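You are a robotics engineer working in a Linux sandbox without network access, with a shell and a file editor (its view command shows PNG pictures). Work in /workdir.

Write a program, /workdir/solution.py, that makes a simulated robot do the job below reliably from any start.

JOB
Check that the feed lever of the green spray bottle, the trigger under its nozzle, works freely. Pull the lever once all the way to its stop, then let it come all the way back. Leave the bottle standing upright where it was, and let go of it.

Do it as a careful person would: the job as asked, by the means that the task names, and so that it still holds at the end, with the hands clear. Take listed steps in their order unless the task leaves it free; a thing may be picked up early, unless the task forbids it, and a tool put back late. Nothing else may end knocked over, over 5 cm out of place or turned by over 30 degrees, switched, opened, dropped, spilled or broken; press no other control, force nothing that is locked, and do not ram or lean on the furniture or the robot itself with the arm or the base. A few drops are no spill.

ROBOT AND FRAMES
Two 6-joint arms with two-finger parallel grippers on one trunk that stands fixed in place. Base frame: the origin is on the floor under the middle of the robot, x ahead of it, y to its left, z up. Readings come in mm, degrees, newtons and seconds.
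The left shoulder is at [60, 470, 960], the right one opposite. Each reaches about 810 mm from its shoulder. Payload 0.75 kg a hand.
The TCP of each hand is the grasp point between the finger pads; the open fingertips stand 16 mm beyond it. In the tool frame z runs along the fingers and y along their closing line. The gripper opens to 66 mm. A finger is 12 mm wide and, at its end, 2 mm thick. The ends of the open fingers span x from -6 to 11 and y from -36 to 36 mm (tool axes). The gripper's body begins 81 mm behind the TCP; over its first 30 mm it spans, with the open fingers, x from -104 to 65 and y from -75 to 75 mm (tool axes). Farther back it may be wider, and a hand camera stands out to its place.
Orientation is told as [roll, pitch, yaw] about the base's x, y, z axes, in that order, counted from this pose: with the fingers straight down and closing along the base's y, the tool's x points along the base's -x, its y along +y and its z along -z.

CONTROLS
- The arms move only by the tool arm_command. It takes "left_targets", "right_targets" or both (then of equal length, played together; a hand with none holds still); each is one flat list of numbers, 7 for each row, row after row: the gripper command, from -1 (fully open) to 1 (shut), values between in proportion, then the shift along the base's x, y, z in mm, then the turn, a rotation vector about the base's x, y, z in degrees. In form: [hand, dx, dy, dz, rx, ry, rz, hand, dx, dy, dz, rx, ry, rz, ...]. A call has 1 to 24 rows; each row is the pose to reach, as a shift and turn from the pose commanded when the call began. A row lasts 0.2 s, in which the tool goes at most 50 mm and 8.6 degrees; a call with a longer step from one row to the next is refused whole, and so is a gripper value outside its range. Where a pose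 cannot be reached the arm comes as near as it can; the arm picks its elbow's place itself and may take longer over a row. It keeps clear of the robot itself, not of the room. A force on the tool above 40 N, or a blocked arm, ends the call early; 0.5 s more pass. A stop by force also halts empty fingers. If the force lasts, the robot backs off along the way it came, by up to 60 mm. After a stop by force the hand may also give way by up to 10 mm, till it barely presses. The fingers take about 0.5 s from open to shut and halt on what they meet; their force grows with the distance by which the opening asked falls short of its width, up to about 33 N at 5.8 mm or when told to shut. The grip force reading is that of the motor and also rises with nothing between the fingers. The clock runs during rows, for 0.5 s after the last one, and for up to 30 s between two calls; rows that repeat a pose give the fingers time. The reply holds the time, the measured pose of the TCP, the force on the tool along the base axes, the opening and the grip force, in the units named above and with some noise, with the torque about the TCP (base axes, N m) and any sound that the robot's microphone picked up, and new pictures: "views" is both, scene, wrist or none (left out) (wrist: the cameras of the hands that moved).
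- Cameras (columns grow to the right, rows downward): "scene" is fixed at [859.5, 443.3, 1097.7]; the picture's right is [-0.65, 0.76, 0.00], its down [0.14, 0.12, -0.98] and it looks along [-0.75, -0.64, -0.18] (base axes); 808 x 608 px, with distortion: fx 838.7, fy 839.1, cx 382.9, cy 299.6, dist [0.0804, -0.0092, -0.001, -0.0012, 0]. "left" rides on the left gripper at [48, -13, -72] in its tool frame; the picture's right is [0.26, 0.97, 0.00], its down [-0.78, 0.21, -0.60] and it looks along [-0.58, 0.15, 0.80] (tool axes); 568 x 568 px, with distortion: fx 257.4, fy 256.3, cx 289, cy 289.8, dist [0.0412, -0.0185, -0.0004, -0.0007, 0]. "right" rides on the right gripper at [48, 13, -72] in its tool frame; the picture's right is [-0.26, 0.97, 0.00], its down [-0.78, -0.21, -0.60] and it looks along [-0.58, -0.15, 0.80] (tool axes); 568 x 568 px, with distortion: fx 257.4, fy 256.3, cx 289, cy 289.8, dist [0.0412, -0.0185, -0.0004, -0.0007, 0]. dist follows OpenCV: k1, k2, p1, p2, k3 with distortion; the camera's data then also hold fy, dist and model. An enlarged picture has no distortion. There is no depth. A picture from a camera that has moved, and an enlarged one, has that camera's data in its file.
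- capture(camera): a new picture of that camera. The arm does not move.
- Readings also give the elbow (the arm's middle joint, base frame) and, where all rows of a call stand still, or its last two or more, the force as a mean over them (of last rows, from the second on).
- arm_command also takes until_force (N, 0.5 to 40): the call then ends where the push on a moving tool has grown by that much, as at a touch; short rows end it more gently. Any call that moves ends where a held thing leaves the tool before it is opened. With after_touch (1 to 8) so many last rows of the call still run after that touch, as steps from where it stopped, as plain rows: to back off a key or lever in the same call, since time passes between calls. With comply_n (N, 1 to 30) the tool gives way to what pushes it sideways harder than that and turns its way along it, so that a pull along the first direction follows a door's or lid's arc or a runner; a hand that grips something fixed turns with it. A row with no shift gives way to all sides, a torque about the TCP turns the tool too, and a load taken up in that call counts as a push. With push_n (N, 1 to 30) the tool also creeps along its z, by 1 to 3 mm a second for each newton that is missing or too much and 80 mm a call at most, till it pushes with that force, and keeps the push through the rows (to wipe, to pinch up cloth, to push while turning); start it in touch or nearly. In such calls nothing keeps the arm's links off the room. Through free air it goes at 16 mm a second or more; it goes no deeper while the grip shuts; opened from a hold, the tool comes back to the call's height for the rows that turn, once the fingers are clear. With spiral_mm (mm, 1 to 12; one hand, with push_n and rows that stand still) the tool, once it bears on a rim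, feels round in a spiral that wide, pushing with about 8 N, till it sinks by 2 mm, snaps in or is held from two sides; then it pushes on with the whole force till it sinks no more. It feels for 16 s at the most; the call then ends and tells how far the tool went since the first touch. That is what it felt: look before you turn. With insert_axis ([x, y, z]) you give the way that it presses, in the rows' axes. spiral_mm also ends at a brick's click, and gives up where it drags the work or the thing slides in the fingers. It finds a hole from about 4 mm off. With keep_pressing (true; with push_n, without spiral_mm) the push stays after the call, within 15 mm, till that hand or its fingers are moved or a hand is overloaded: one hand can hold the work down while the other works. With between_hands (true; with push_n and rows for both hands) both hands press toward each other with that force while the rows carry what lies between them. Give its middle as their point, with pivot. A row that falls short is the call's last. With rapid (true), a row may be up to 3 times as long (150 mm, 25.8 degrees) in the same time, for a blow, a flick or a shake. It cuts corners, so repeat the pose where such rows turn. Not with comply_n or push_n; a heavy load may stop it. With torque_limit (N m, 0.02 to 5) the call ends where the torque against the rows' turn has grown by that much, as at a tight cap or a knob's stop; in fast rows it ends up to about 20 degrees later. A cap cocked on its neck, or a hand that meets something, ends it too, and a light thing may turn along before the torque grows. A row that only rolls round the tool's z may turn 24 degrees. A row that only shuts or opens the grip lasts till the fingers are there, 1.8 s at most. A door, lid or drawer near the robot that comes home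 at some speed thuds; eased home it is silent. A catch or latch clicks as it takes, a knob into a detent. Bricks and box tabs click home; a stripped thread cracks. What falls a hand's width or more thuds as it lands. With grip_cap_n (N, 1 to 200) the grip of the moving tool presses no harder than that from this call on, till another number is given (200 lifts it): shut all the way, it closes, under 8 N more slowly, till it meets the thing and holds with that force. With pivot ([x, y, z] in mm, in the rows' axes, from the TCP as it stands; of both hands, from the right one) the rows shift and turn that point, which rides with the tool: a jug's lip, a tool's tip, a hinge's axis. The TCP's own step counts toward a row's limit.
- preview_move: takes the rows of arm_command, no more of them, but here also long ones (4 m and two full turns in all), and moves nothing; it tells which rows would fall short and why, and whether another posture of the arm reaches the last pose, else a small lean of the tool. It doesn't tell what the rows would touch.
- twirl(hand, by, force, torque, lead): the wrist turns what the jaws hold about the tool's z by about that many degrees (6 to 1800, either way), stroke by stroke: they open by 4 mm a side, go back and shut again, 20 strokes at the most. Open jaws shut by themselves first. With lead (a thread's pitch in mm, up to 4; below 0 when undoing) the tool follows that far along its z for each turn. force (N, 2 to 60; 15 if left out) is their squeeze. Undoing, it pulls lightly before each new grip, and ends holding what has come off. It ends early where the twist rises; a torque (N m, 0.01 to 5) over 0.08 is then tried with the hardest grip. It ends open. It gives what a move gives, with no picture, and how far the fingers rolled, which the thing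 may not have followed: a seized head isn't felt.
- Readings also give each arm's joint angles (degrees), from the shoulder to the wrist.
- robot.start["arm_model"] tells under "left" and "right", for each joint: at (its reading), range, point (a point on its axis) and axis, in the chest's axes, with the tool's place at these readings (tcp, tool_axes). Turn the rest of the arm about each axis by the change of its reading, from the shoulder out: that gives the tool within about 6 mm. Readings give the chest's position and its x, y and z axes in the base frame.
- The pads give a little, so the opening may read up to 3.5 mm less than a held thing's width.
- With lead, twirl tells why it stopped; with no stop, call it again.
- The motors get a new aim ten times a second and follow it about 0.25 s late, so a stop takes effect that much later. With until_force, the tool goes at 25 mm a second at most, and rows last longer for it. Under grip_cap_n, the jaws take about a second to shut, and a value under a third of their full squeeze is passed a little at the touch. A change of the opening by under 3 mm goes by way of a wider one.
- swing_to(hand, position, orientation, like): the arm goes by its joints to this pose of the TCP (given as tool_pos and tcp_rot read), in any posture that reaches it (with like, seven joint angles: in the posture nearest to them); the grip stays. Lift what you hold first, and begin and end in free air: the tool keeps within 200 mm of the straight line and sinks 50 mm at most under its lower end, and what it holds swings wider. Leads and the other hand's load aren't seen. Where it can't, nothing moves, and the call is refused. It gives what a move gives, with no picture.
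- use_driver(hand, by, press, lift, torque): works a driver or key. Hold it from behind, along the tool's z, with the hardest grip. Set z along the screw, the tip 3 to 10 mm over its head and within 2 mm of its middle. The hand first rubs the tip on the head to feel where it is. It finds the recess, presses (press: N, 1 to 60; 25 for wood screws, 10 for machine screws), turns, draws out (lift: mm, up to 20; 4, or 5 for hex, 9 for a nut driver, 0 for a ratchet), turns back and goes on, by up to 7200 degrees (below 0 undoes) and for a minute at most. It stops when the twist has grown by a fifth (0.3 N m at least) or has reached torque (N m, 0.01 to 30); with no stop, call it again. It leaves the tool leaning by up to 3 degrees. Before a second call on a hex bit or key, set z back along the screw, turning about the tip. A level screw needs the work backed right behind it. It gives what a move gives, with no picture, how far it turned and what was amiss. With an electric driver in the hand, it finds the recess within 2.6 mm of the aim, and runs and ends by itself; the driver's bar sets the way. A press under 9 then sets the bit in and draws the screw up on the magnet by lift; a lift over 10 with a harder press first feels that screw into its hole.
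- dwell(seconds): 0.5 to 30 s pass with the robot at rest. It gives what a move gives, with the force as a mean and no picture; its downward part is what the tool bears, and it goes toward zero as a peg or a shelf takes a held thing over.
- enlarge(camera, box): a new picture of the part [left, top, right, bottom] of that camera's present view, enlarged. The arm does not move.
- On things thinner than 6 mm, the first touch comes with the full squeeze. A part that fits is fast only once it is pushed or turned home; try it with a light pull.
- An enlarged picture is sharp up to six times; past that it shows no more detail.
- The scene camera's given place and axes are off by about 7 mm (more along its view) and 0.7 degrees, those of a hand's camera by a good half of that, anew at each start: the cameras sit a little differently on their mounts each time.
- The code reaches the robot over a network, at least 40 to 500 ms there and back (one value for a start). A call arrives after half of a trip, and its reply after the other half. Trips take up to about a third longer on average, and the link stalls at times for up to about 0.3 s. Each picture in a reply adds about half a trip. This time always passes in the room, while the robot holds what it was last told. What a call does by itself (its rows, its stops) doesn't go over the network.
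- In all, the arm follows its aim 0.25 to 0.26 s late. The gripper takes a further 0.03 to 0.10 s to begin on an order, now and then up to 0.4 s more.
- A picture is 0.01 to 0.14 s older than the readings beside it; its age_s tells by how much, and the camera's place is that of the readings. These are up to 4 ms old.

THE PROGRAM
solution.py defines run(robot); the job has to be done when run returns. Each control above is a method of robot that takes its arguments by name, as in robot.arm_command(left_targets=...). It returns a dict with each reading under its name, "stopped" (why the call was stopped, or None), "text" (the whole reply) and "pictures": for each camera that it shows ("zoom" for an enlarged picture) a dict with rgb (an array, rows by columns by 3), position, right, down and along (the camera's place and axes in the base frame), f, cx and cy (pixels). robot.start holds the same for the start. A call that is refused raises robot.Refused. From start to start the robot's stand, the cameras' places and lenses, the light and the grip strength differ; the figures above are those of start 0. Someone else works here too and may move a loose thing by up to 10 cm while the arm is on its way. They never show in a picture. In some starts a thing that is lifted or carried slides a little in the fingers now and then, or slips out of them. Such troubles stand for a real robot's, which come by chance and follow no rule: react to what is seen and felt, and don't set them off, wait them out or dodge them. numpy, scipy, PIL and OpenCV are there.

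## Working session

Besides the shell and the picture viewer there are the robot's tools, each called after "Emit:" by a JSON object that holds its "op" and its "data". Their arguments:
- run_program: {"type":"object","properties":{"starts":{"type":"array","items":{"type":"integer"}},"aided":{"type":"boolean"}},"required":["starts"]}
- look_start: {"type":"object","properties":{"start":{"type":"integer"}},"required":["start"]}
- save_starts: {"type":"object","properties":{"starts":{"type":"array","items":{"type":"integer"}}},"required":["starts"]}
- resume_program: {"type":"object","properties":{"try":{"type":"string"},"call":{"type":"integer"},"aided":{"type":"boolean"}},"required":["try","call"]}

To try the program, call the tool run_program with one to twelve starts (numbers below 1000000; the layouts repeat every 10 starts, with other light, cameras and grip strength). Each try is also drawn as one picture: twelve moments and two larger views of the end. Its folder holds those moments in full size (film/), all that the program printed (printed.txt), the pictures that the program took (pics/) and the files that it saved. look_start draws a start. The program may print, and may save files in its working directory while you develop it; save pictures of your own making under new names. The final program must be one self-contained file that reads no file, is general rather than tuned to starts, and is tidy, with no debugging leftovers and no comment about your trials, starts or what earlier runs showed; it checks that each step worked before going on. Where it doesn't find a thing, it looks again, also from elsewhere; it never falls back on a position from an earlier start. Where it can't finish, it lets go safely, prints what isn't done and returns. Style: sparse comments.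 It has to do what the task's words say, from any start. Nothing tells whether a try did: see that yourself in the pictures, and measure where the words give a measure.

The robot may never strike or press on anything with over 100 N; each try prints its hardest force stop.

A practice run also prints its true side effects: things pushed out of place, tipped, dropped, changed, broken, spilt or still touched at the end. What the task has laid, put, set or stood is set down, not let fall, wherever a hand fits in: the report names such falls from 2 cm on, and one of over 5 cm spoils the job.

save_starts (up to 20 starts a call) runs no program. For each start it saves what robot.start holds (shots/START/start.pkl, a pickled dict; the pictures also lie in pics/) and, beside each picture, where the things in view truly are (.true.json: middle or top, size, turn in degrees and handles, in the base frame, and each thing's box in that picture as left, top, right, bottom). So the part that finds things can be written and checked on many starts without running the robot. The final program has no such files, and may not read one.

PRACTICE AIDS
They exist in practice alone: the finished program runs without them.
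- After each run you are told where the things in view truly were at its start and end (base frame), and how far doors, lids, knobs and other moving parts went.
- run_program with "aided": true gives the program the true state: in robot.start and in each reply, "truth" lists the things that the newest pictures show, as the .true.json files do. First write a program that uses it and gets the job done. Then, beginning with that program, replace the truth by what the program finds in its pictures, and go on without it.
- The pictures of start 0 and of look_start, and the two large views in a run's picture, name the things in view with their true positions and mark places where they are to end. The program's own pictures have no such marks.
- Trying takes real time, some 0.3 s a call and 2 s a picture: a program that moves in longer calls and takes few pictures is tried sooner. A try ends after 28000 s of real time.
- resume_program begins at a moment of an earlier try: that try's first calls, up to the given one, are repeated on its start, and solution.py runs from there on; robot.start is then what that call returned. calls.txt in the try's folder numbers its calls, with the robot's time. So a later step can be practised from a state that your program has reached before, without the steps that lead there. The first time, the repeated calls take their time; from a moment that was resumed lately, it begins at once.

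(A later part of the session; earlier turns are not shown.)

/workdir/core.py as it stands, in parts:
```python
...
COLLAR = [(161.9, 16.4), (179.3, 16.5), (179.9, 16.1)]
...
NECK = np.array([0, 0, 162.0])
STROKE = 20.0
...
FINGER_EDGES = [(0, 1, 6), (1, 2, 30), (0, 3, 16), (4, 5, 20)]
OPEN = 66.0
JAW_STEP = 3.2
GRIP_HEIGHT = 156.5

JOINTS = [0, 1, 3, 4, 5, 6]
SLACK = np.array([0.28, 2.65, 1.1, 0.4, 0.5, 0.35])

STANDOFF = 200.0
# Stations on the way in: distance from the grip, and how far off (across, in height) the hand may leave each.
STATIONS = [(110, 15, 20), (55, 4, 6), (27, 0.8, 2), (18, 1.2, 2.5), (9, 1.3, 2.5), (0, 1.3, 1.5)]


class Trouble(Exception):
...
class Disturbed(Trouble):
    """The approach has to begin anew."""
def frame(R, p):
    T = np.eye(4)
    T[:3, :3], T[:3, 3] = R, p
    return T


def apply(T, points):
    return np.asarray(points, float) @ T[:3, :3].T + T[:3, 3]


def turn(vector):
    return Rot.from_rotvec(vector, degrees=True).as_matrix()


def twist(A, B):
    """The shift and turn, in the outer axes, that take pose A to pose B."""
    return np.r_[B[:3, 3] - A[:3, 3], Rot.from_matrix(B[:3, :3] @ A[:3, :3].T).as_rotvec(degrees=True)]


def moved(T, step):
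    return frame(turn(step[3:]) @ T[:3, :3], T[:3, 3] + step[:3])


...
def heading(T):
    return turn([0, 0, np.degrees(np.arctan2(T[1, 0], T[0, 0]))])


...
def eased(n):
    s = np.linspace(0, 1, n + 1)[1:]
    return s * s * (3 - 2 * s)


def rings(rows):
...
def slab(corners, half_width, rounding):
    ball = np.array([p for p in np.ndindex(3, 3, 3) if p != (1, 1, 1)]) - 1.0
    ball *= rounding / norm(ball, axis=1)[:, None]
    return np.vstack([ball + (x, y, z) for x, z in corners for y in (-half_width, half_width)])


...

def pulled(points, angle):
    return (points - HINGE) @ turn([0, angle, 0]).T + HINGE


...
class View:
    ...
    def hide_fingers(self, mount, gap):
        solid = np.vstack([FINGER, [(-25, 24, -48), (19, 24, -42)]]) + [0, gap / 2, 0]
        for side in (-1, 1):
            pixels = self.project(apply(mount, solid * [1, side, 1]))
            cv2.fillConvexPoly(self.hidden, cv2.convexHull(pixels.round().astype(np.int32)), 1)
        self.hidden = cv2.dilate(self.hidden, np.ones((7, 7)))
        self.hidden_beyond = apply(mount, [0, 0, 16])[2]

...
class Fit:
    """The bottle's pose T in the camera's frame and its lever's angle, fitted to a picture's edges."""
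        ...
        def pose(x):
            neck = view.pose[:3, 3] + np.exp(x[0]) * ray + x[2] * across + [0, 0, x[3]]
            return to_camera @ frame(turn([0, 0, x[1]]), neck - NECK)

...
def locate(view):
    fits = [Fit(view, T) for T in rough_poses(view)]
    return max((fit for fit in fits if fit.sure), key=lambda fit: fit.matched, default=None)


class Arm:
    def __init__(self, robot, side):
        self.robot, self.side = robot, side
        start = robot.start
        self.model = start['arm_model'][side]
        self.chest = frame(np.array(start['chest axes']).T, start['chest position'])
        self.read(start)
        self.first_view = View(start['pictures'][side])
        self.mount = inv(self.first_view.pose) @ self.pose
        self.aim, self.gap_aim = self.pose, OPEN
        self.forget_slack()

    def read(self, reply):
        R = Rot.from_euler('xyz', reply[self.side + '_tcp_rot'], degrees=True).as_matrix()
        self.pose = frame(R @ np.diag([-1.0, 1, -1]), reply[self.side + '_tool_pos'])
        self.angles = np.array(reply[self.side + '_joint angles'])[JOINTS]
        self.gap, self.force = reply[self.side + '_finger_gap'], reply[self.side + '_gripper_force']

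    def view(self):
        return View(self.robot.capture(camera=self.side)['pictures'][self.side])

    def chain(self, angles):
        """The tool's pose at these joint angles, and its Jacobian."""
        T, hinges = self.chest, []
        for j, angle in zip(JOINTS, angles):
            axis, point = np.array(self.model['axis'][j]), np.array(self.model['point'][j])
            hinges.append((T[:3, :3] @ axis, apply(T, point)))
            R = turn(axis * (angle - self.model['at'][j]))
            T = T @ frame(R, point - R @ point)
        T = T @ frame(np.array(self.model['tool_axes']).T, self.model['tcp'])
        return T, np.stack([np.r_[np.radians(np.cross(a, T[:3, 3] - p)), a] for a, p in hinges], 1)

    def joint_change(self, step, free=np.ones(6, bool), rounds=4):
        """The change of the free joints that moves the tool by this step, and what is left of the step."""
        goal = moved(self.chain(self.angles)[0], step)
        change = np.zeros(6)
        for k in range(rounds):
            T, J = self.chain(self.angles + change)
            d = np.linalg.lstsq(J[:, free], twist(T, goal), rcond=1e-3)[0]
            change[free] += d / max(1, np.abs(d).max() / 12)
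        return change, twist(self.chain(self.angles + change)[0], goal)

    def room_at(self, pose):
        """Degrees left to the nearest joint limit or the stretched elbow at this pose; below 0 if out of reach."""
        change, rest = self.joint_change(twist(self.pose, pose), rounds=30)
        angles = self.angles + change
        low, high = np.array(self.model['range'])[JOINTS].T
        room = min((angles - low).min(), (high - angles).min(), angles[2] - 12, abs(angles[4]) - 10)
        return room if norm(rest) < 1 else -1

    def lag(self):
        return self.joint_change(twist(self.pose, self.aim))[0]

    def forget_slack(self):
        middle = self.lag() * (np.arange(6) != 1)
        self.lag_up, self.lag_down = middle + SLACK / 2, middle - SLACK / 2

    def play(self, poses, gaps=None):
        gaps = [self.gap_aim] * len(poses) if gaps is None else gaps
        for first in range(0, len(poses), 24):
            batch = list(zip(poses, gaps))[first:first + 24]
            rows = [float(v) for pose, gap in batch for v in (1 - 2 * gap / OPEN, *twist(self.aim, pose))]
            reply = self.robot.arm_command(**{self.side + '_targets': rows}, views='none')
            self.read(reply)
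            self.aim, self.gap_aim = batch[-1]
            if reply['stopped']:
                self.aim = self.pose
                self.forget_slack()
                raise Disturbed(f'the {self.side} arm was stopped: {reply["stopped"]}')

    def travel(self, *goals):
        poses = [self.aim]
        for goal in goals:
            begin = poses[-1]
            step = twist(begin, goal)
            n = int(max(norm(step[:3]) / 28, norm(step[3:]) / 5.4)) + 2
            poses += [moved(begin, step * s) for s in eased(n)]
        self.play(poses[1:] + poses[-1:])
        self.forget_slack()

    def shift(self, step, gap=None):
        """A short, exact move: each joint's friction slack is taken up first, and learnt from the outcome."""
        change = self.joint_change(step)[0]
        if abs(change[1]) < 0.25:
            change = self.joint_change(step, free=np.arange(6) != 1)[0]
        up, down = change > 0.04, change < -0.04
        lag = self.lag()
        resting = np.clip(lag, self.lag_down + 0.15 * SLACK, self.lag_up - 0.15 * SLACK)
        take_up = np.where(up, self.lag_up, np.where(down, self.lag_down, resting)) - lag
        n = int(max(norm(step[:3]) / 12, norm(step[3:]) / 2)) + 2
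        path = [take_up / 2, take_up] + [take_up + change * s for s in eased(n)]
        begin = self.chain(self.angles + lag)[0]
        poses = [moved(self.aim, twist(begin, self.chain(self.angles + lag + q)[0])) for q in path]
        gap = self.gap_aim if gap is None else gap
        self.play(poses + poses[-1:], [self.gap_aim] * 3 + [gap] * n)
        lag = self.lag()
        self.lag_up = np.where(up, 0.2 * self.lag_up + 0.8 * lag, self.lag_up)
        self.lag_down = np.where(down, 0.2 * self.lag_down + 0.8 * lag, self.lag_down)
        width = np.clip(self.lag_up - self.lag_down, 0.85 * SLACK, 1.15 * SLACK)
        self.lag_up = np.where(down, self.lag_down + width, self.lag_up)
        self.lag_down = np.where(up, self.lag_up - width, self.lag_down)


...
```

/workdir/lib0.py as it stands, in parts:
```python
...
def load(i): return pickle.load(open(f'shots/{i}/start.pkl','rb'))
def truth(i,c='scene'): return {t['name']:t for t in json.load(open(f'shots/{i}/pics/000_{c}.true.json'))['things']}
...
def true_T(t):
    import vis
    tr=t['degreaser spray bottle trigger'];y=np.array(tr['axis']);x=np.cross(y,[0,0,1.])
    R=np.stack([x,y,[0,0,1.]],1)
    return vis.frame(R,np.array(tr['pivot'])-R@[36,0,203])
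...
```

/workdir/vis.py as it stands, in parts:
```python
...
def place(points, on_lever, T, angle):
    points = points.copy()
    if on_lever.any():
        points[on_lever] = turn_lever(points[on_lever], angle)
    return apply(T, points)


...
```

```bash
cd /workdir && python3 -c "
from lib0 import *
for i in range(20):
    s=load(i); print(i,s['left_tool_pos'],s['left_tcp_rot'],s['right_tool_pos'],s['right_tcp_rot'],np.round(s['pictures']['scene']['position']),truth(i)['degreaser spray bottle trigger']['pivot'],s['chest position'])
"
```

```text
0 [324.5, 142.5, 1050.5] [0.5, 0.4, -0.1] [281.9, -68.3, 1053.4] [-0.5, 0.4, 0.1] [ 860.  443. 1098.] [545.0, 50.0, 983.0] [0.0, -0.2, 960.0]
1 [332.3, 121.9, 992.3] [0.5, 0.4, 0.0] [275.9, -89.1, 1077.8] [-0.7, 0.4, -0.1] [ 706. -490. 1218.] [545.0, 0.0, 983.0] [0.1, 0.1, 960.0]
2 [316.2, 159.6, 1083.4] [0.6, 0.4, -0.1] [269.5, -106.4, 1073.3] [-0.6, 0.4, 0.0] [ 907.  431. 1238.] [595.0, 0.0, 983.0] [0.1, 0.0, 959.9]
3 [302.3, 185.9, 1090.0] [0.5, 0.4, 0.1] [342.5, -86.2, 970.4] [-0.7, 0.3, 0.0] [1002.  185. 1175.] [545.0, 50.0, 983.0] [-0.0, -0.1, 960.0]
4 [319.3, 153.8, 1067.8] [0.7, 0.5, -0.1] [271.2, -103.9, 1084.5] [-0.6, 0.2, 0.1] [ 706.  560. 1199.] [545.0, 0.0, 983.0] [-0.0, -0.0, 960.1]
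5 [333.4, 119.3, 1047.3] [0.5, 0.6, -0.2] [318.7, -154.7, 1028.9] [-0.5, 0.3, 0.0] [ 967.  284. 1243.] [595.0, 0.0, 983.0] [0.2, -0.0, 959.9]
6 [363.9, 207.6, 1056.9] [0.5, 0.4, 0.0] [275.1, -92.4, 1070.8] [-0.6, 0.4, 0.1] [ 560. -562. 1124.] [545.0, 50.0, 983.0] [-0.2, -0.1, 960.1]
7 [313.1, 165.6, 1042.0] [0.5, 0.4, -0.1] [327.4, -134.7, 1016.9] [-0.5, 0.3, 0.0] [1002.  179. 1111.] [545.0, 0.0, 983.0] [-0.1, -0.1, 960.0]
8 [332.5, 121.0, 1016.2] [0.5, 0.5, 0.0] [331.6, -124.4, 1025.0] [-0.5, 0.4, 0.1] [ 775.  510. 1124.] [595.0, 0.0, 983.0] [0.2, 0.0, 960.1]
9 [261.1, 126.5, 1091.5] [0.5, 0.3, -0.1] [335.8, -112.0, 995.8] [-0.7, 0.4, 0.0] [ 783.  467. 1256.] [545.0, 50.0, 983.0] [0.1, -0.1, 960.1]
10 [349.6, 229.4, 1006.8] [0.4, 0.4, -0.1] [269.9, -105.5, 1067.8] [-0.5, 0.3, 0.1] [1023.  303. 1097.] [545.0, 50.0, 983.0] [-0.0, 0.1, 960.0]
11 [377.6, 180.1, 1004.2] [0.4, 0.5, -0.1] [271.5, -102.3, 1079.3] [-0.6, 0.3, 0.0] [ 524. -571. 1202.] [545.0, 0.0, 983.0] [0.2, -0.1, 960.1]
12 [318.7, 154.8, 1041.7] [0.5, 0.4, -0.1] [311.4, -168.8, 1086.2] [-0.3, 0.5, -0.3] [ 658.  606. 1195.] [595.0, 0.0, 983.0] [0.2, 0.1, 960.2]
13 [319.6, 153.1, 1014.5] [0.6, 0.4, -0.1] [335.9, -111.2, 1015.5] [-0.6, 0.5, 0.0] [ 954. -152. 1182.] [545.0, 50.0, 983.0] [0.2, -0.3, 960.1]
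14 [323.6, 144.2, 1014.5] [0.6, 0.4, -0.1] [334.3, -116.3, 1008.6] [-0.6, 0.2, 0.0] [ 890.  313. 1185.] [545.0, 0.0, 983.0] [0.2, 0.1, 959.9]
15 [261.0, 125.7, 1073.2] [0.5, 0.4, -0.1] [274.6, -95.2, 1078.1] [-0.4, 0.2, 0.1] [ 699.  569. 1233.] [595.0, 0.0, 983.0] [0.2, 0.0, 959.9]
16 [355.5, 221.4, 1068.8] [0.4, 0.3, 0.0] [326.0, -138.6, 999.7] [-0.5, 0.3, 0.0] [1011.  102. 1198.] [545.0, 50.0, 983.0] [-0.0, -0.0, 960.1]
17 [332.6, 122.1, 1045.2] [0.5, 0.5, -0.1] [327.9, -133.3, 1036.0] [-0.6, 0.5, 0.1] [ 898.  278. 1194.] [545.0, 0.0, 983.0] [-0.0, -0.1, 959.9]
18 [323.3, 143.7, 1046.0] [0.5, 0.5, 0.0] [315.7, -161.1, 1084.7] [-0.5, 0.3, 0.0] [ 956.  405. 1136.] [595.0, 0.0, 983.0] [0.1, 0.1, 960.0]
19 [373.0, 189.4, 1008.9] [0.4, 0.5, -0.1] [276.6, -87.7, 1054.2] [-0.7, 0.4, 0.0] [ 774. -426. 1197.] [545.0, 50.0, 983.0] [-0.0, -0.0, 960.0]
```

View /workdir/runs/007_start0/film.png

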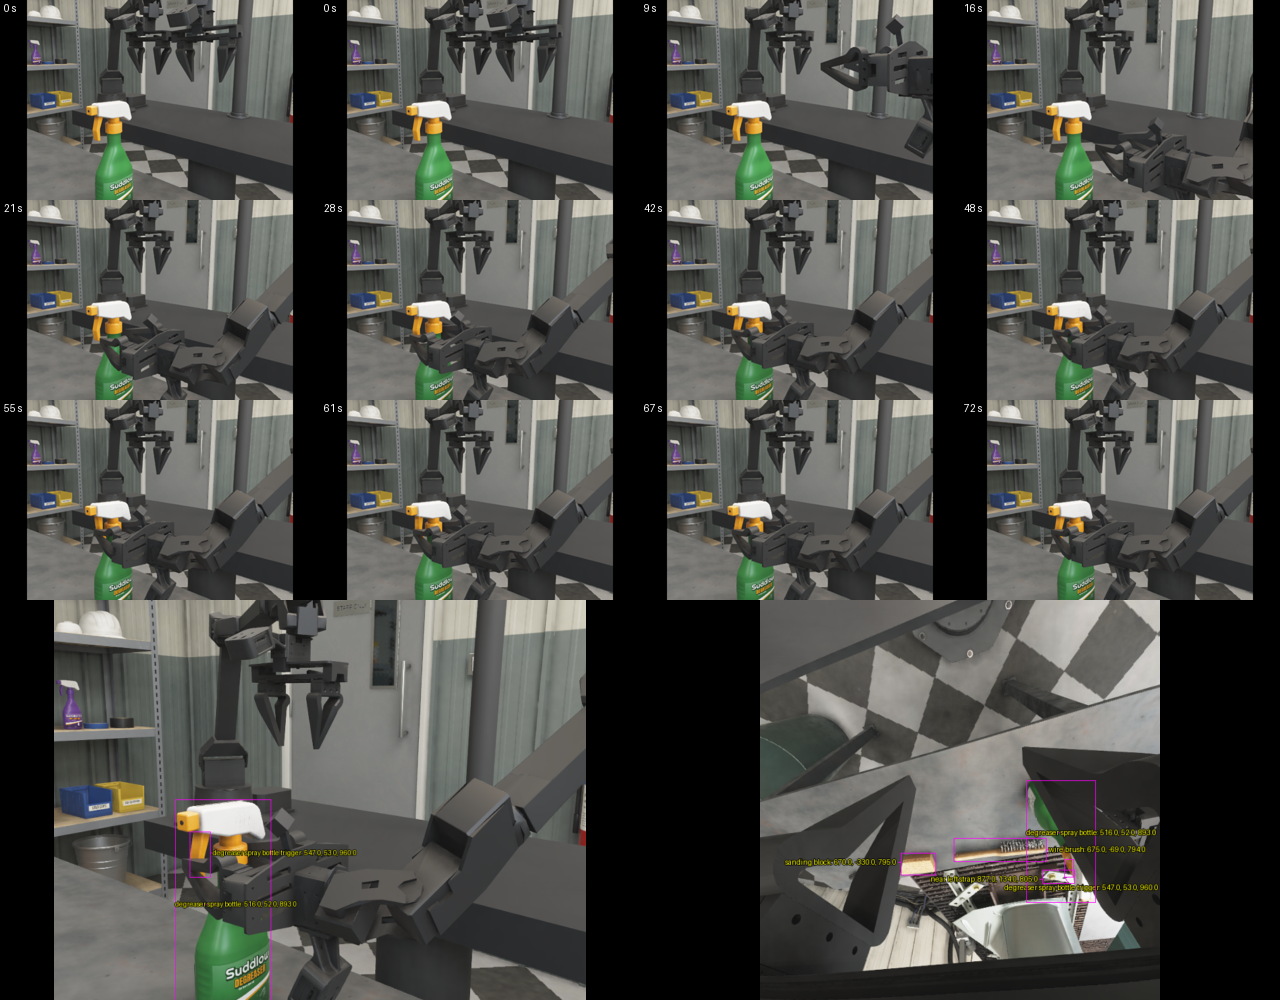

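```bash
cd /workdir && cp core.py core_v1.py && python3 - <<'EOF'
s=open('core.py').read()
head=s[:s.index('class Arm:')]
head=head.replace('''OPEN = 66.0
JAW_STEP = 3.2
GRIP_HEIGHT = 156.5
''','''OPEN = 66.0

# Height of the TCP, and x of the lever where the pad meets it. The fingers go in low, where there is
# more room, and squeeze at the lever's knee, where the push is level and cannot tip the bottle.
ENTRY, KNEE = (156.5, 43.6), (166.5, 44.9)
CLOSING_FORCES = (14, 18, 23, 28, 33)
EASING_FORCES = (8, 2)
''')
head=head.replace('''STATIONS = [(110, 15, 20), (55, 4, 6), (27, 0.8, 2), (18, 1.2, 2.5), (9, 1.3, 2.5), (0, 1.3, 1.5)]
''','''STATIONS = [(155, 20, 25), (110, 12, 15), (65, 4, 6), (34, 2, 3), (19, 0.7, 2), (10, 1.3, 2.5), (0, 1.3, 2.5)]
# Places to search from, for the left hand: position and heading of the fingers.
LOOKOUTS = [((400, 330, 1080), -55), ((330, 230, 1120), -20), ((520, 380, 1080), -85)]
''')
head=head.replace("def pulled(points","def swung(points").replace("pulled(points","swung(points")
tail='''class Arm:
    def __init__(self, robot, side):
        self.robot, self.side = robot, side
        self.sign = 1 if side == 'left' else -1
        start = robot.start
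        self.model = start['arm_model'][side]
        self.chest = frame(np.array(start['chest axes']).T, start['chest position'])
        self.read(start)
        self.aim = self.home = self.pose
        self.finger_views = [View(start['pictures'][side])]
        self.mount = self.nominal_mount = inv(self.finger_views[0].pose) @ self.pose
        self.guess_slack()

    def read(self, reply):
        R = Rot.from_euler('xyz', reply[self.side + '_tcp_rot'], degrees=True).as_matrix()
        self.pose = frame(R @ np.diag([-1.0, 1, -1]), reply[self.side + '_tool_pos'])
        self.angles = np.array(reply[self.side + '_joint angles'])[JOINTS]
        self.gap = reply[self.side + '_finger_gap']

    def view(self):
        view = View(self.robot.capture(camera=self.side)['pictures'][self.side])
        view.hide_fingers(self.mount, self.gap)
        return view

    def calibrate(self):
        self.finger_views = self.finger_views[-2:] + [self.view()]
        self.mount, matched = fit_mount(self.finger_views, OPEN, self.nominal_mount)
        if matched < 0.5:
            raise Disturbed('the hand camera does not show the fingers clearly')

    def chain(self, angles):
        """The tool's pose at these joint angles, and its Jacobian."""
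        T, hinges = self.chest, []
        for j, angle in zip(JOINTS, angles):
            axis, point = np.array(self.model['axis'][j]), np.array(self.model['point'][j])
            hinges.append((T[:3, :3] @ axis, apply(T, point)))
            R = turn(axis * (angle - self.model['at'][j]))
            T = T @ frame(R, point - R @ point)
        T = T @ frame(np.array(self.model['tool_axes']).T, self.model['tcp'])
        return T, np.stack([np.r_[np.radians(np.cross(a, T[:3, 3] - p)), a] for a, p in hinges], 1)

    def joint_change(self, step, free=np.ones(6, bool), rounds=4):
        """The change of the free joints that moves the tool by this step, and what is left of the step."""
        goal = moved(self.chain(self.angles)[0], step)
        change = np.zeros(6)
        for _ in range(rounds):
            T, J = self.chain(self.angles + change)
            d = np.linalg.lstsq(J[:, free], twist(T, goal), rcond=1e-3)[0]
            change[free] += d / max(1, np.abs(d).max() / 12)
            if np.abs(d).max() < 0.001:
                break
        return change, twist(self.chain(self.angles + change)[0], goal)

    def room_at(self, pose):
        """Degrees left to the nearest joint limit or singularity at this pose; below 0 if out of reach."""
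        change, rest = self.joint_change(twist(self.pose, pose), rounds=24)
        angles = self.angles + change
        low, high = np.array(self.model['range'])[JOINTS].T
        room = min((angles - low).min(), (high - angles).min(), angles[2] - 12, abs(angles[4]) - 10)
        return room if norm(rest) < 1 else -1

    def lag(self):
        return self.joint_change(twist(self.pose, self.aim))[0]

    def guess_slack(self):
        middle = self.lag() * (np.arange(6) != 1)
        self.lag_up, self.lag_down = middle + SLACK / 2, middle - SLACK / 2

    def command(self, poses, grip=-1.0, **options):
        rows = [float(v) for pose in poses for v in (grip, *twist(self.aim, pose))]
        reply = self.robot.arm_command(**{self.side + '_targets': rows}, views='none', **options)
        self.read(reply)
        self.aim = self.pose if reply['stopped'] else poses[-1]
        return reply['stopped']

    def squeeze(self, force):
        self.command([self.aim] * 4, 1.0, grip_cap_n=force)

    def open(self):
        self.command([self.aim] * 4)

    def play(self, poses):
        poses = poses + poses[-1:]
        for first in range(0, len(poses), 24):
            stopped = self.command(poses[first:first + 24])
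            if stopped:
                raise Disturbed(f'the {self.side} arm {stopped}')

    def fly(self, goal, height):
        """Up to this height, across, and down to the goal."""
        height = max(height, self.aim[2, 3], goal[2, 3])
        poses = [self.aim]
        for end in [frame(T[:3, :3], [*T[:2, 3], height]) for T in (self.aim, goal)] + [goal]:
            begin = poses[-1]
            step = twist(begin, end)
            n = int(max(norm(step[:3]) / 28, norm(step[3:]) / 5.4)) + 2
            poses += [moved(begin, step * s) for s in eased(n)]
        self.play(poses[1:])
        self.guess_slack()

    def shift(self, step):
        """A short, exact move: each joint's friction slack is taken up first, and learnt from the outcome."""
        change = self.joint_change(step)[0]
        if abs(change[1]) < 0.25:
            change = self.joint_change(step, free=np.arange(6) != 1)[0]
        up, down = change > 0.04, change < -0.04
        lag = self.lag()
        resting = np.clip(lag, self.lag_down + 0.15 * SLACK, self.lag_up - 0.15 * SLACK)
        take_up = np.where(up, self.lag_up, np.where(down, self.lag_down, resting)) - lag
        n = int(max(norm(step[:3]) / 12, norm(step[3:]) / 2)) + 2
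        path = [take_up / 2, take_up] + [take_up + change * s for s in eased(n)]
        begin = self.chain(self.angles + lag)[0]
        self.play([moved(self.aim, twist(begin, self.chain(self.angles + lag + q)[0])) for q in path])
        lag = self.lag()
        self.lag_up = np.where(up, 0.2 * self.lag_up + 0.8 * lag, self.lag_up)
        self.lag_down = np.where(down, 0.2 * self.lag_down + 0.8 * lag, self.lag_down)
        width = np.clip(self.lag_up - self.lag_down, 0.85 * SLACK, 1.15 * SLACK)
        self.lag_up = np.where(down, self.lag_down + width, self.lag_up)
        self.lag_down = np.where(up, self.lag_up - width, self.lag_down)


def level(bearing, position):
    """A pose with the fingers level, at this angle from the x axis, and the camera up."""
    z = turn([0, 0, bearing])[:, 0]
    return frame(np.stack([[0, 0, 1], np.cross(z, [0, 0, 1]), z], 1), position)


def grip_pose(flank, skew, height, lever_x):
    """The tool in the bottle's frame, centred on collar and lever, from this flank and skewed toward the nozzle."""
    bearing = flank * (skew - 90)
    _, y, z = level(bearing, 0)[:3, :3].T
    across = np.vstack([rings(COLLAR)[0], slab([(lever_x, height)], 5, 2)]) @ y
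    return level(bearing, y * (across.max() + across.min()) / 2 + z * (z[0] * lever_x / 2 - 5) + [0, 0, height])


def backed(T, distance, rise=0.0):
    return T @ frame(np.eye(3), [rise, 0, -distance])


def apart(A, B):
    """Distance between the necks of two poses of the bottle, and the angle between them."""
    return norm(apply(A, NECK) - apply(B, NECK)), norm(twist(A, B)[3:])


class Job:
    def __init__(self, robot):
        self.robot = robot
        self.arms = [Arm(robot, 'left'), Arm(robot, 'right')]
        self.arm = None
        self.way_out = None
        self.lever = 0.0
        self.todo = ['pulling the lever to its stop', 'letting the lever come back',
                     'leaving the bottle upright in its place with the hands clear']

    def fly(self, arm, goal, height):
        if self.arm not in (None, arm):
            self.arm.fly(self.arm.home, height)
        self.arm = arm
        arm.fly(goal, height)

    def views(self):
        def scene():
            return View(self.robot.capture(camera='scene')['pictures']['scene'])

        yield scene()
        for arm in self.arms:
            yield arm.view()
        for arm in self.arms:
            for (x, y, z), bearing in LOOKOUTS:
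                self.fly(arm, level(arm.sign * bearing, [x, arm.sign * y, z]), z + 50)
                yield arm.view()
                yield scene()

    def survey(self):
        for view in self.views():
            fit = locate(view)
            if fit:
                self.bottle = view.pose @ fit.T
                return
        raise Trouble('the bottle was not found')

    def choose(self):
        """Pick the hand and its way in: as square to the lever as its reach allows."""
        options = []
        for arm in self.arms:
            for flank in (1, -1):
                for skew in range(-15, 31, 3):
                    entry = self.bottle @ grip_pose(flank, skew, *ENTRY)
                    if arm.sign * entry[1, 2] < 0.5:
                        room = min(arm.room_at(backed(entry, distance)) for distance in (0, STANDOFF))
                        cost = abs(skew - 4) + 3 * max(0, 8 - room) + 6 * (arm is not (self.arm or self.arms[0]))
                        options += [(cost, arm, flank, skew)] * (room > 1)
        if not options:
            raise Trouble('the lever is out of reach')
        _, arm, flank, skew = min(options, key=lambda option: option[0])
        self.entry, self.grip = grip_pose(flank, skew, *ENTRY), grip_pose(flank, skew, *KNEE)
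        return arm

    def take_stand(self):
        """Bring a hand to the bottle's side, where its camera has the bottle in view."""
        self.survey()
        for attempt in range(4):
            arm = self.choose()
            upright = frame(heading(self.bottle), apply(self.bottle, NECK) - NECK)
            standoff = backed(upright @ self.entry, STANDOFF, 50)
            off = twist(arm.pose, standoff)
            if attempt and arm is self.arm and norm(off[:3]) < 80 and norm(off[3:]) < 20:
                return
            self.fly(arm, standoff, upright[2, 3] + 350)
            arm.calibrate()
            self.look()
        raise Disturbed('the bottle keeps changing its place')

    def look(self, lever=None):
        """Fit the bottle in the hand camera; with a guess of the lever's angle, that is measured too."""
        arm = self.arm
        camera = arm.pose @ inv(arm.mount)
        for _ in range(2):
            view = arm.view()
            fit = Fit(view, inv(camera) @ self.bottle, lever or 0.0, lever is not None)
            if not fit.sure:
                fit = locate(view)
            if fit:
                self.bottle, self.lever = camera @ fit.T, fit.angle
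                self.hand = inv(fit.T) @ arm.mount
                return
        raise Disturbed('the hand camera lost the bottle')

    def settle(self, goal, across, along):
        """Steer the hand to a pose in the bottle's frame; tells whether it got within these bounds."""
        for _ in range(8):
            before, step = self.bottle, twist(self.hand, goal)
            distance = max((self.entry[:3, 3] - T[:3, 3]) @ self.entry[:3, 2] for T in (self.hand, goal))
            self.way_out = -self.course @ self.entry[:3, 2] * (STANDOFF - distance)
            self.arm.shift(np.r_[self.course @ step[:3], self.bottle[:3, :3] @ step[3:]])
            self.look()
            shift, angle = apart(before, self.bottle)
            if shift > 5 + 0.12 * distance or angle > 5 + 0.04 * distance:
                raise Disturbed('the bottle has moved')
            rest = twist(self.hand, goal)
            if (np.abs(rest[:3] @ goal[:3, :3]) < (along, across, along + 1)).all() and norm(rest[3:]) < along + 0.5:
                return True
        return False

    def approach(self):
        self.course = heading(self.bottle)
        for distance, across, along in STATIONS:
            if not self.settle(backed(self.entry, distance), across, along):
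                raise Disturbed('the hand did not line up with the lever')
            if distance == 110:
                self.place, read_from, seen_from = self.bottle, self.arm.pose[:2, 3], self.hand[:2, 3]
            elif 15 < distance < 110:
                # The way the hand is seen to go corrects the wrist's reading of the bottle's heading.
                read, seen = self.arm.pose[:2, 3] - read_from, self.hand[:2, 3] - seen_from
                self.course = turn([0, 0, np.degrees(np.angle(complex(*read) / complex(*seen)))])
        if not self.settle(self.grip, 1.0, 1.6):
            raise Disturbed("the hand did not line up with the lever's knee")

    def read_lever(self):
        self.look(np.clip((63.3 - self.arm.gap) * 1.8, 0, STROKE))
        return self.lever

    def pull(self):
        """Squeeze harder in steps, till more force moves the lever no farther."""
        for force in CLOSING_FORCES:
            gap = self.arm.gap
            self.arm.squeeze(force)
            if self.arm.gap < 45:
                raise Disturbed('the finger slid off the lever')
            if self.read_lever() > STROKE - 2 and gap - self.arm.gap < 0.7:
                self.todo.pop(0)
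                return
        raise Trouble(f'the lever went only {self.lever:.0f} of {STROKE:.0f} degrees')

    def release(self):
        for force in EASING_FORCES:
            self.arm.squeeze(force)
        for _ in range(4):
            self.arm.open()
            if self.read_lever() < 1.5 and self.arm.gap > OPEN - 1.5:
                self.todo.pop(0)
                return
        raise Trouble(f'the lever stays at {self.lever:.0f} degrees')

    def withdraw(self):
        self.settle(self.grip, 0.8, 2.5)
        for distance, across in ((0, 1.0), (10, 1.3), (22, 3), (50, 8), (110, 12)):
            self.settle(backed(self.entry, distance), across, across + 2)
        shift, angle = apart(self.place, self.bottle)
        self.back_off()
        if shift > 20 or angle > 10:
            raise Trouble(f'the bottle is {shift:.0f} mm and {angle:.0f} degrees off its place')
        self.todo.pop(0)

    def back_off(self):
        """Let go, and back straight away from the bottle."""
        way, self.way_out = self.way_out, None
        if way is not None:
            self.arm.open()
            first = min(25 / norm(way), 1)
            for share in (first, 1 - first):
                self.arm.shift(np.r_[way * share, 0, 0, 0])

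    def do(self):
        for _ in range(5):
            try:
                self.take_stand()
                self.approach()
                self.pull()
                break
            except Disturbed as why:
                print(f'Backing off: {why}.')
                self.back_off()
        else:
            raise Trouble('the hand got no hold of the lever')
        self.release()
        self.withdraw()


def run(robot):
    job = Job(robot)
    try:
        job.do()
        print('Done: the lever went to its stop and came all the way back; the bottle stands in its place.')
    except (Trouble, robot.Refused) as why:
        print(f'Not done, as {why}: {"; ".join(job.todo)}.')
        try:
            job.back_off()
        except (Trouble, robot.Refused) as why:
            print(f'The hand is not clear of the bottle, as {why}.')
'''
open('core.py','w').write(head+tail)
EOF
cat > dev.py <<'EOF'

import pickle, traceback
np.set_printoptions(precision=1, suppress=True, linewidth=190)
LOG = []
class Spy:
    def __init__(self, robot):
        self.r = robot; self.start = robot.start; self.Refused = robot.Refused; self.t = 0; self.truth = None; self.last = robot.start
    def capture(self, **k):
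        r = self.r.capture(**k); LOG.append((self.last, r)); self.truth = r.get('truth'); return r
    def arm_command(self, **k):
        r = self.r.arm_command(**k); self.t = r['time_s']; self.last = r
        if r['stopped'] or 'sound' in r['text'] or 'short' in r['text']: print('REPLY', r['stopped'], [l for l in r['text'].split('\n') if 'sound' in l or 'short' in l])
        return r
    def __getattr__(self, n): return getattr(self.r, n)
_look = Job.look
def look(self, *a, **k):
    _look(self, *a, **k)
    t = self.robot.truth; s = ''
    if t:
        t = {t['name']: t for t in (t if isinstance(t, list) else t['things'])}
        tr, b = t.get('degreaser spray bottle trigger'), t.get('degreaser spray bottle')
        if tr and b: s = f"| true {tr['now']} pv {tr['pivot']} yaw {b['yaw']} tilt {b['tilt']}"
    arm = self.arm
    e = twist(self.entry, self.hand); e = np.r_[e[:3] @ self.entry[:3, :3], e[3:] @ self.entry[:3, :3]]
    c = getattr(self, 'course', np.eye(3))
    print(f"{self.robot.t:5.1f} q{LASTQ[0]:.2f}", e, f"gap {arm.gap} F {self.robot.last[arm.side+'_gripper_force']} lever {self.lever:.1f}", apply(self.bottle, NECK),
          f"h {np.degrees(np.arctan2(self.bottle[1,0],self.bottle[0,0])):.1f} c {np.degrees(np.arctan2(c[1,0],c[0,0])):.1f}", s)
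Job.look = look
_choose = Job.choose
def choose(self):
    arm = _choose(self); print('choose', arm.side, 'skew %.0f' % np.degrees(np.arcsin(self.entry[0,2])), 'room %.1f' % arm.room_at(self.bottle @ self.entry), apply(self.bottle, NECK)); return arm
Job.choose = choose
LASTQ = [0]
_init = Fit.__init__
def init(self, *a, **k):
    _init(self, *a, **k); LASTQ[0] = self.quality
Fit.__init__ = init
_fm = fit_mount
def fit_mount(views, gap, nominal):
    M, q = _fm(views, gap, nominal); print('mount', twist(np.eye(4), inv(nominal) @ M), round(q, 2)); return M, q
_run = run
import sys, io, builtins
def run(robot):
    out = open('trace.txt', 'w'); real = sys.stdout
    class Tee:
        def write(self, s):
            out.write(s)
            if s.startswith(('Done', 'Not done', 'Backing', 'The hand', 'REPLY')): real.write(s + '\n')
        def flush(self): pass
    sys.stdout = Tee()
    try: _run(Spy(robot))
    finally:
        sys.stdout = real; out.close(); pickle.dump(LOG, open('log.pkl', 'wb'))
EOF
cat > t3.py <<'EOF'
from lib0 import *
import core,time
np.set_printoptions(precision=1,suppress=True,linewidth=150)
class R:
    def __init__(s,i): s.start=load(i)
    def capture(s,camera): return s.start
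for i in range(3):
    t=time.time();j=core.Job(R(i));j.survey();t1=time.time();arm=j.choose()
    print(i,core.twist(true_T(truth(i)),j.bottle),arm.side,j.entry[:3,3],j.grip[:3,3],j.grip[:3,2],round(arm.room_at(j.bottle@j.entry)),round(t1-t,1),round(time.time()-t1,1))
EOF
python3 t3.py; cat core.py dev.py > solution.py
```

```text
Traceback (most recent call last):
  File "/workdir/t3.py", line 8, in <module>
    t=time.time();j=core.Job(R(i));j.survey();t1=time.time();arm=j.choose()
                                                                 ~~~~~~~~^^
  File "/workdir/core.py", line 563, in choose
    options += [(cost, arm, flank, skew)] * (room > 1)
               ~~~~~~~~~~~~~~~~~~~~~~~~~~~^~~~~~~~~~~~
TypeError: can't multiply sequence by non-int of type 'numpy.bool'
```

```bash
cd /workdir && python3 - <<'EOF'
s=open('core.py').read()
s=s.replace('''                    if arm.sign * entry[1, 2] < 0.5:
                        room = min(arm.room_at(backed(entry, distance)) for distance in (0, STANDOFF))
                        cost = abs(skew - 4) + 3 * max(0, 8 - room) + 6 * (arm is not (self.arm or self.arms[0]))
                        options += [(cost, arm, flank, skew)] * (room > 1)
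''','''                    if arm.sign * entry[1, 2] > 0.5:
                        continue
                    room = min(arm.room_at(backed(entry, distance)) for distance in (0, STANDOFF))
                    if room > 1:
                        cost = abs(skew - 4) + 3 * max(0, 8 - room) + 6 * (arm is not (self.arm or self.arms[0]))
                        options.append((cost, arm, flank, skew))
''')
open('core.py','w').write(s)
EOF
python3 t3.py; cat core.py dev.py > solution.py
```

```text
0 [ 1.2 -5.4 -7.1 -0.1 -0.3  0.2] left [ 14.5   4.6 156.5] [ 15.1   4.6 166.5] [ 0.1 -1.  -0. ] 21 1.8 0.5
1 [-1.1 -0.8  9.   0.7  0.   1. ] left [ 14.5   4.6 156.5] [ 15.1   4.6 166.5] [ 0.1 -1.  -0. ] 20 0.9 0.4
2 [ 6.2 12.7 -2.2  0.7  0.3  0. ] left [ 14.5   4.6 156.5] [ 15.1   4.6 166.5] [ 0.1 -1.  -0. ] 8 1.0 0.5
```

Emit:
{"op": "run_program", "data": {"starts": [0,1,2], "aided": true}}

```text
start 0: the program ran to its end; ended at 70 s after 48 calls; force stops 0; side effects: none; picture: runs/008_start0/film.png
truly, at the start (base frame, mm): degreaser spray bottle trigger middle [549.0, 50.0, 960.0], turned to -0.0 degrees (shut 0.0, open 20.0); degreaser spray bottle middle [519.0, 50.0, 892.0], turned 180.0 degrees; spanner middle [680.0, 220.0, 784.0], turned -84.0 degrees
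truly, at the end (base frame, mm): degreaser spray bottle trigger middle [547.0, 55.0, 960.0], turned to -0.0 degrees (shut 0.0, open 20.0); degreaser spray bottle middle [516.0, 53.0, 892.0], turned -177.0 degrees; spanner middle [680.0, 220.0, 784.0], turned -84.0 degrees; wire brush middle [675.0, -69.0, 794.0], turned 83.0 degrees; near left strap middle [877.0, 134.0, 805.0], turned to 0.0 degrees (shut 0.0, open 50.0)
truly, parts that move: degreaser spray bottle trigger turns from 0 (shut) to 20 (open) degrees: -0 at the start, -0 to 20 on the way, -0 at the end; near left strap turns from 0 (shut) to 50 (open) degrees: 0 at the start, 0 to 0 on the way, 0 at the end
Done: the lever went to its stop and came all the way back; the bottle stands in its place.

start 1: the program ran to its end; ended at 70 s after 58 calls; force stops 0; side effects: degreaser was pushed out of place; degreaser is still touched; picture: runs/008_start1/film.png
truly, at the start (base frame, mm): degreaser spray bottle trigger middle [549.0, 0.0, 960.0], turned to -0.0 degrees (shut 0.0, open 20.0); degreaser spray bottle middle [518.0, 0.0, 892.0], turned 180.0 degrees; spanner middle [680.0, 170.0, 784.0], turned -84.0 degrees; wire brush middle [675.0, -119.0, 794.0], turned 83.0 degrees
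truly, at the end (base frame, mm): degreaser spray bottle trigger middle [512.0, 234.0, 943.0], turned to -0.0 degrees (shut 0.0, open 20.0); degreaser spray bottle middle [479.0, 191.0, 892.0], turned -151.0 degrees; spanner middle [680.0, 170.0, 784.0], turned -84.0 degrees; steel test plate middle [450.0, 550.0, 783.0], turned -87.0 degrees; wire brush middle [675.0, -119.0, 794.0], turned 83.0 degrees; near left strap middle [877.0, 84.0, 805.0], turned to 0.0 degrees (shut 0.0, open 50.0); near left strap nut middle [892.0, 107.0, 812.0], turned -90.0 degrees
truly, parts that move: degreaser spray bottle trigger turns from 0 (shut) to 20 (open) degrees: -0 at the start, -0 to 20 on the way, -0 at the end; near left strap turns from 0 (shut) to 50 (open) degrees: 0 at the start, 0 to 0 on the way, 0 at the end
Not done, as the bottle has moved: leaving the bottle upright in its place with the hands clear.

start 2: the program ran to its end; ended at 78 s after 64 calls; force stops 0; side effects: none; picture: runs/008_start2/film.png
truly, at the start (base frame, mm): degreaser spray bottle trigger middle [599.0, 0.0, 960.0], turned to -0.0 degrees (shut 0.0, open 20.0); degreaser spray bottle middle [568.0, 0.0, 892.0], turned 180.0 degrees
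truly, at the end (base frame, mm): degreaser spray bottle trigger middle [594.0, 10.0, 960.0], turned to -0.0 degrees (shut 0.0, open 20.0); degreaser spray bottle middle [564.0, 5.0, 892.0], turned -171.0 degrees; spanner middle [730.0, 170.0, 784.0], turned -84.0 degrees; wire brush middle [725.0, -119.0, 794.0], turned 83.0 degrees; near left strap middle [927.0, 84.0, 805.0], turned to 0.0 degrees (shut 0.0, open 50.0)
truly, parts that move: degreaser spray bottle trigger turns from 0 (shut) to 20 (open) degrees: -0 at the start, -0 to 20 on the way, -0 at the end; near left strap turns from 0 (shut) to 50 (open) degrees: 0 at the start, 0 to 0 on the way, 0 at the end
Done: the lever went to its stop and came all the way back; the bottle stands in its place.
```

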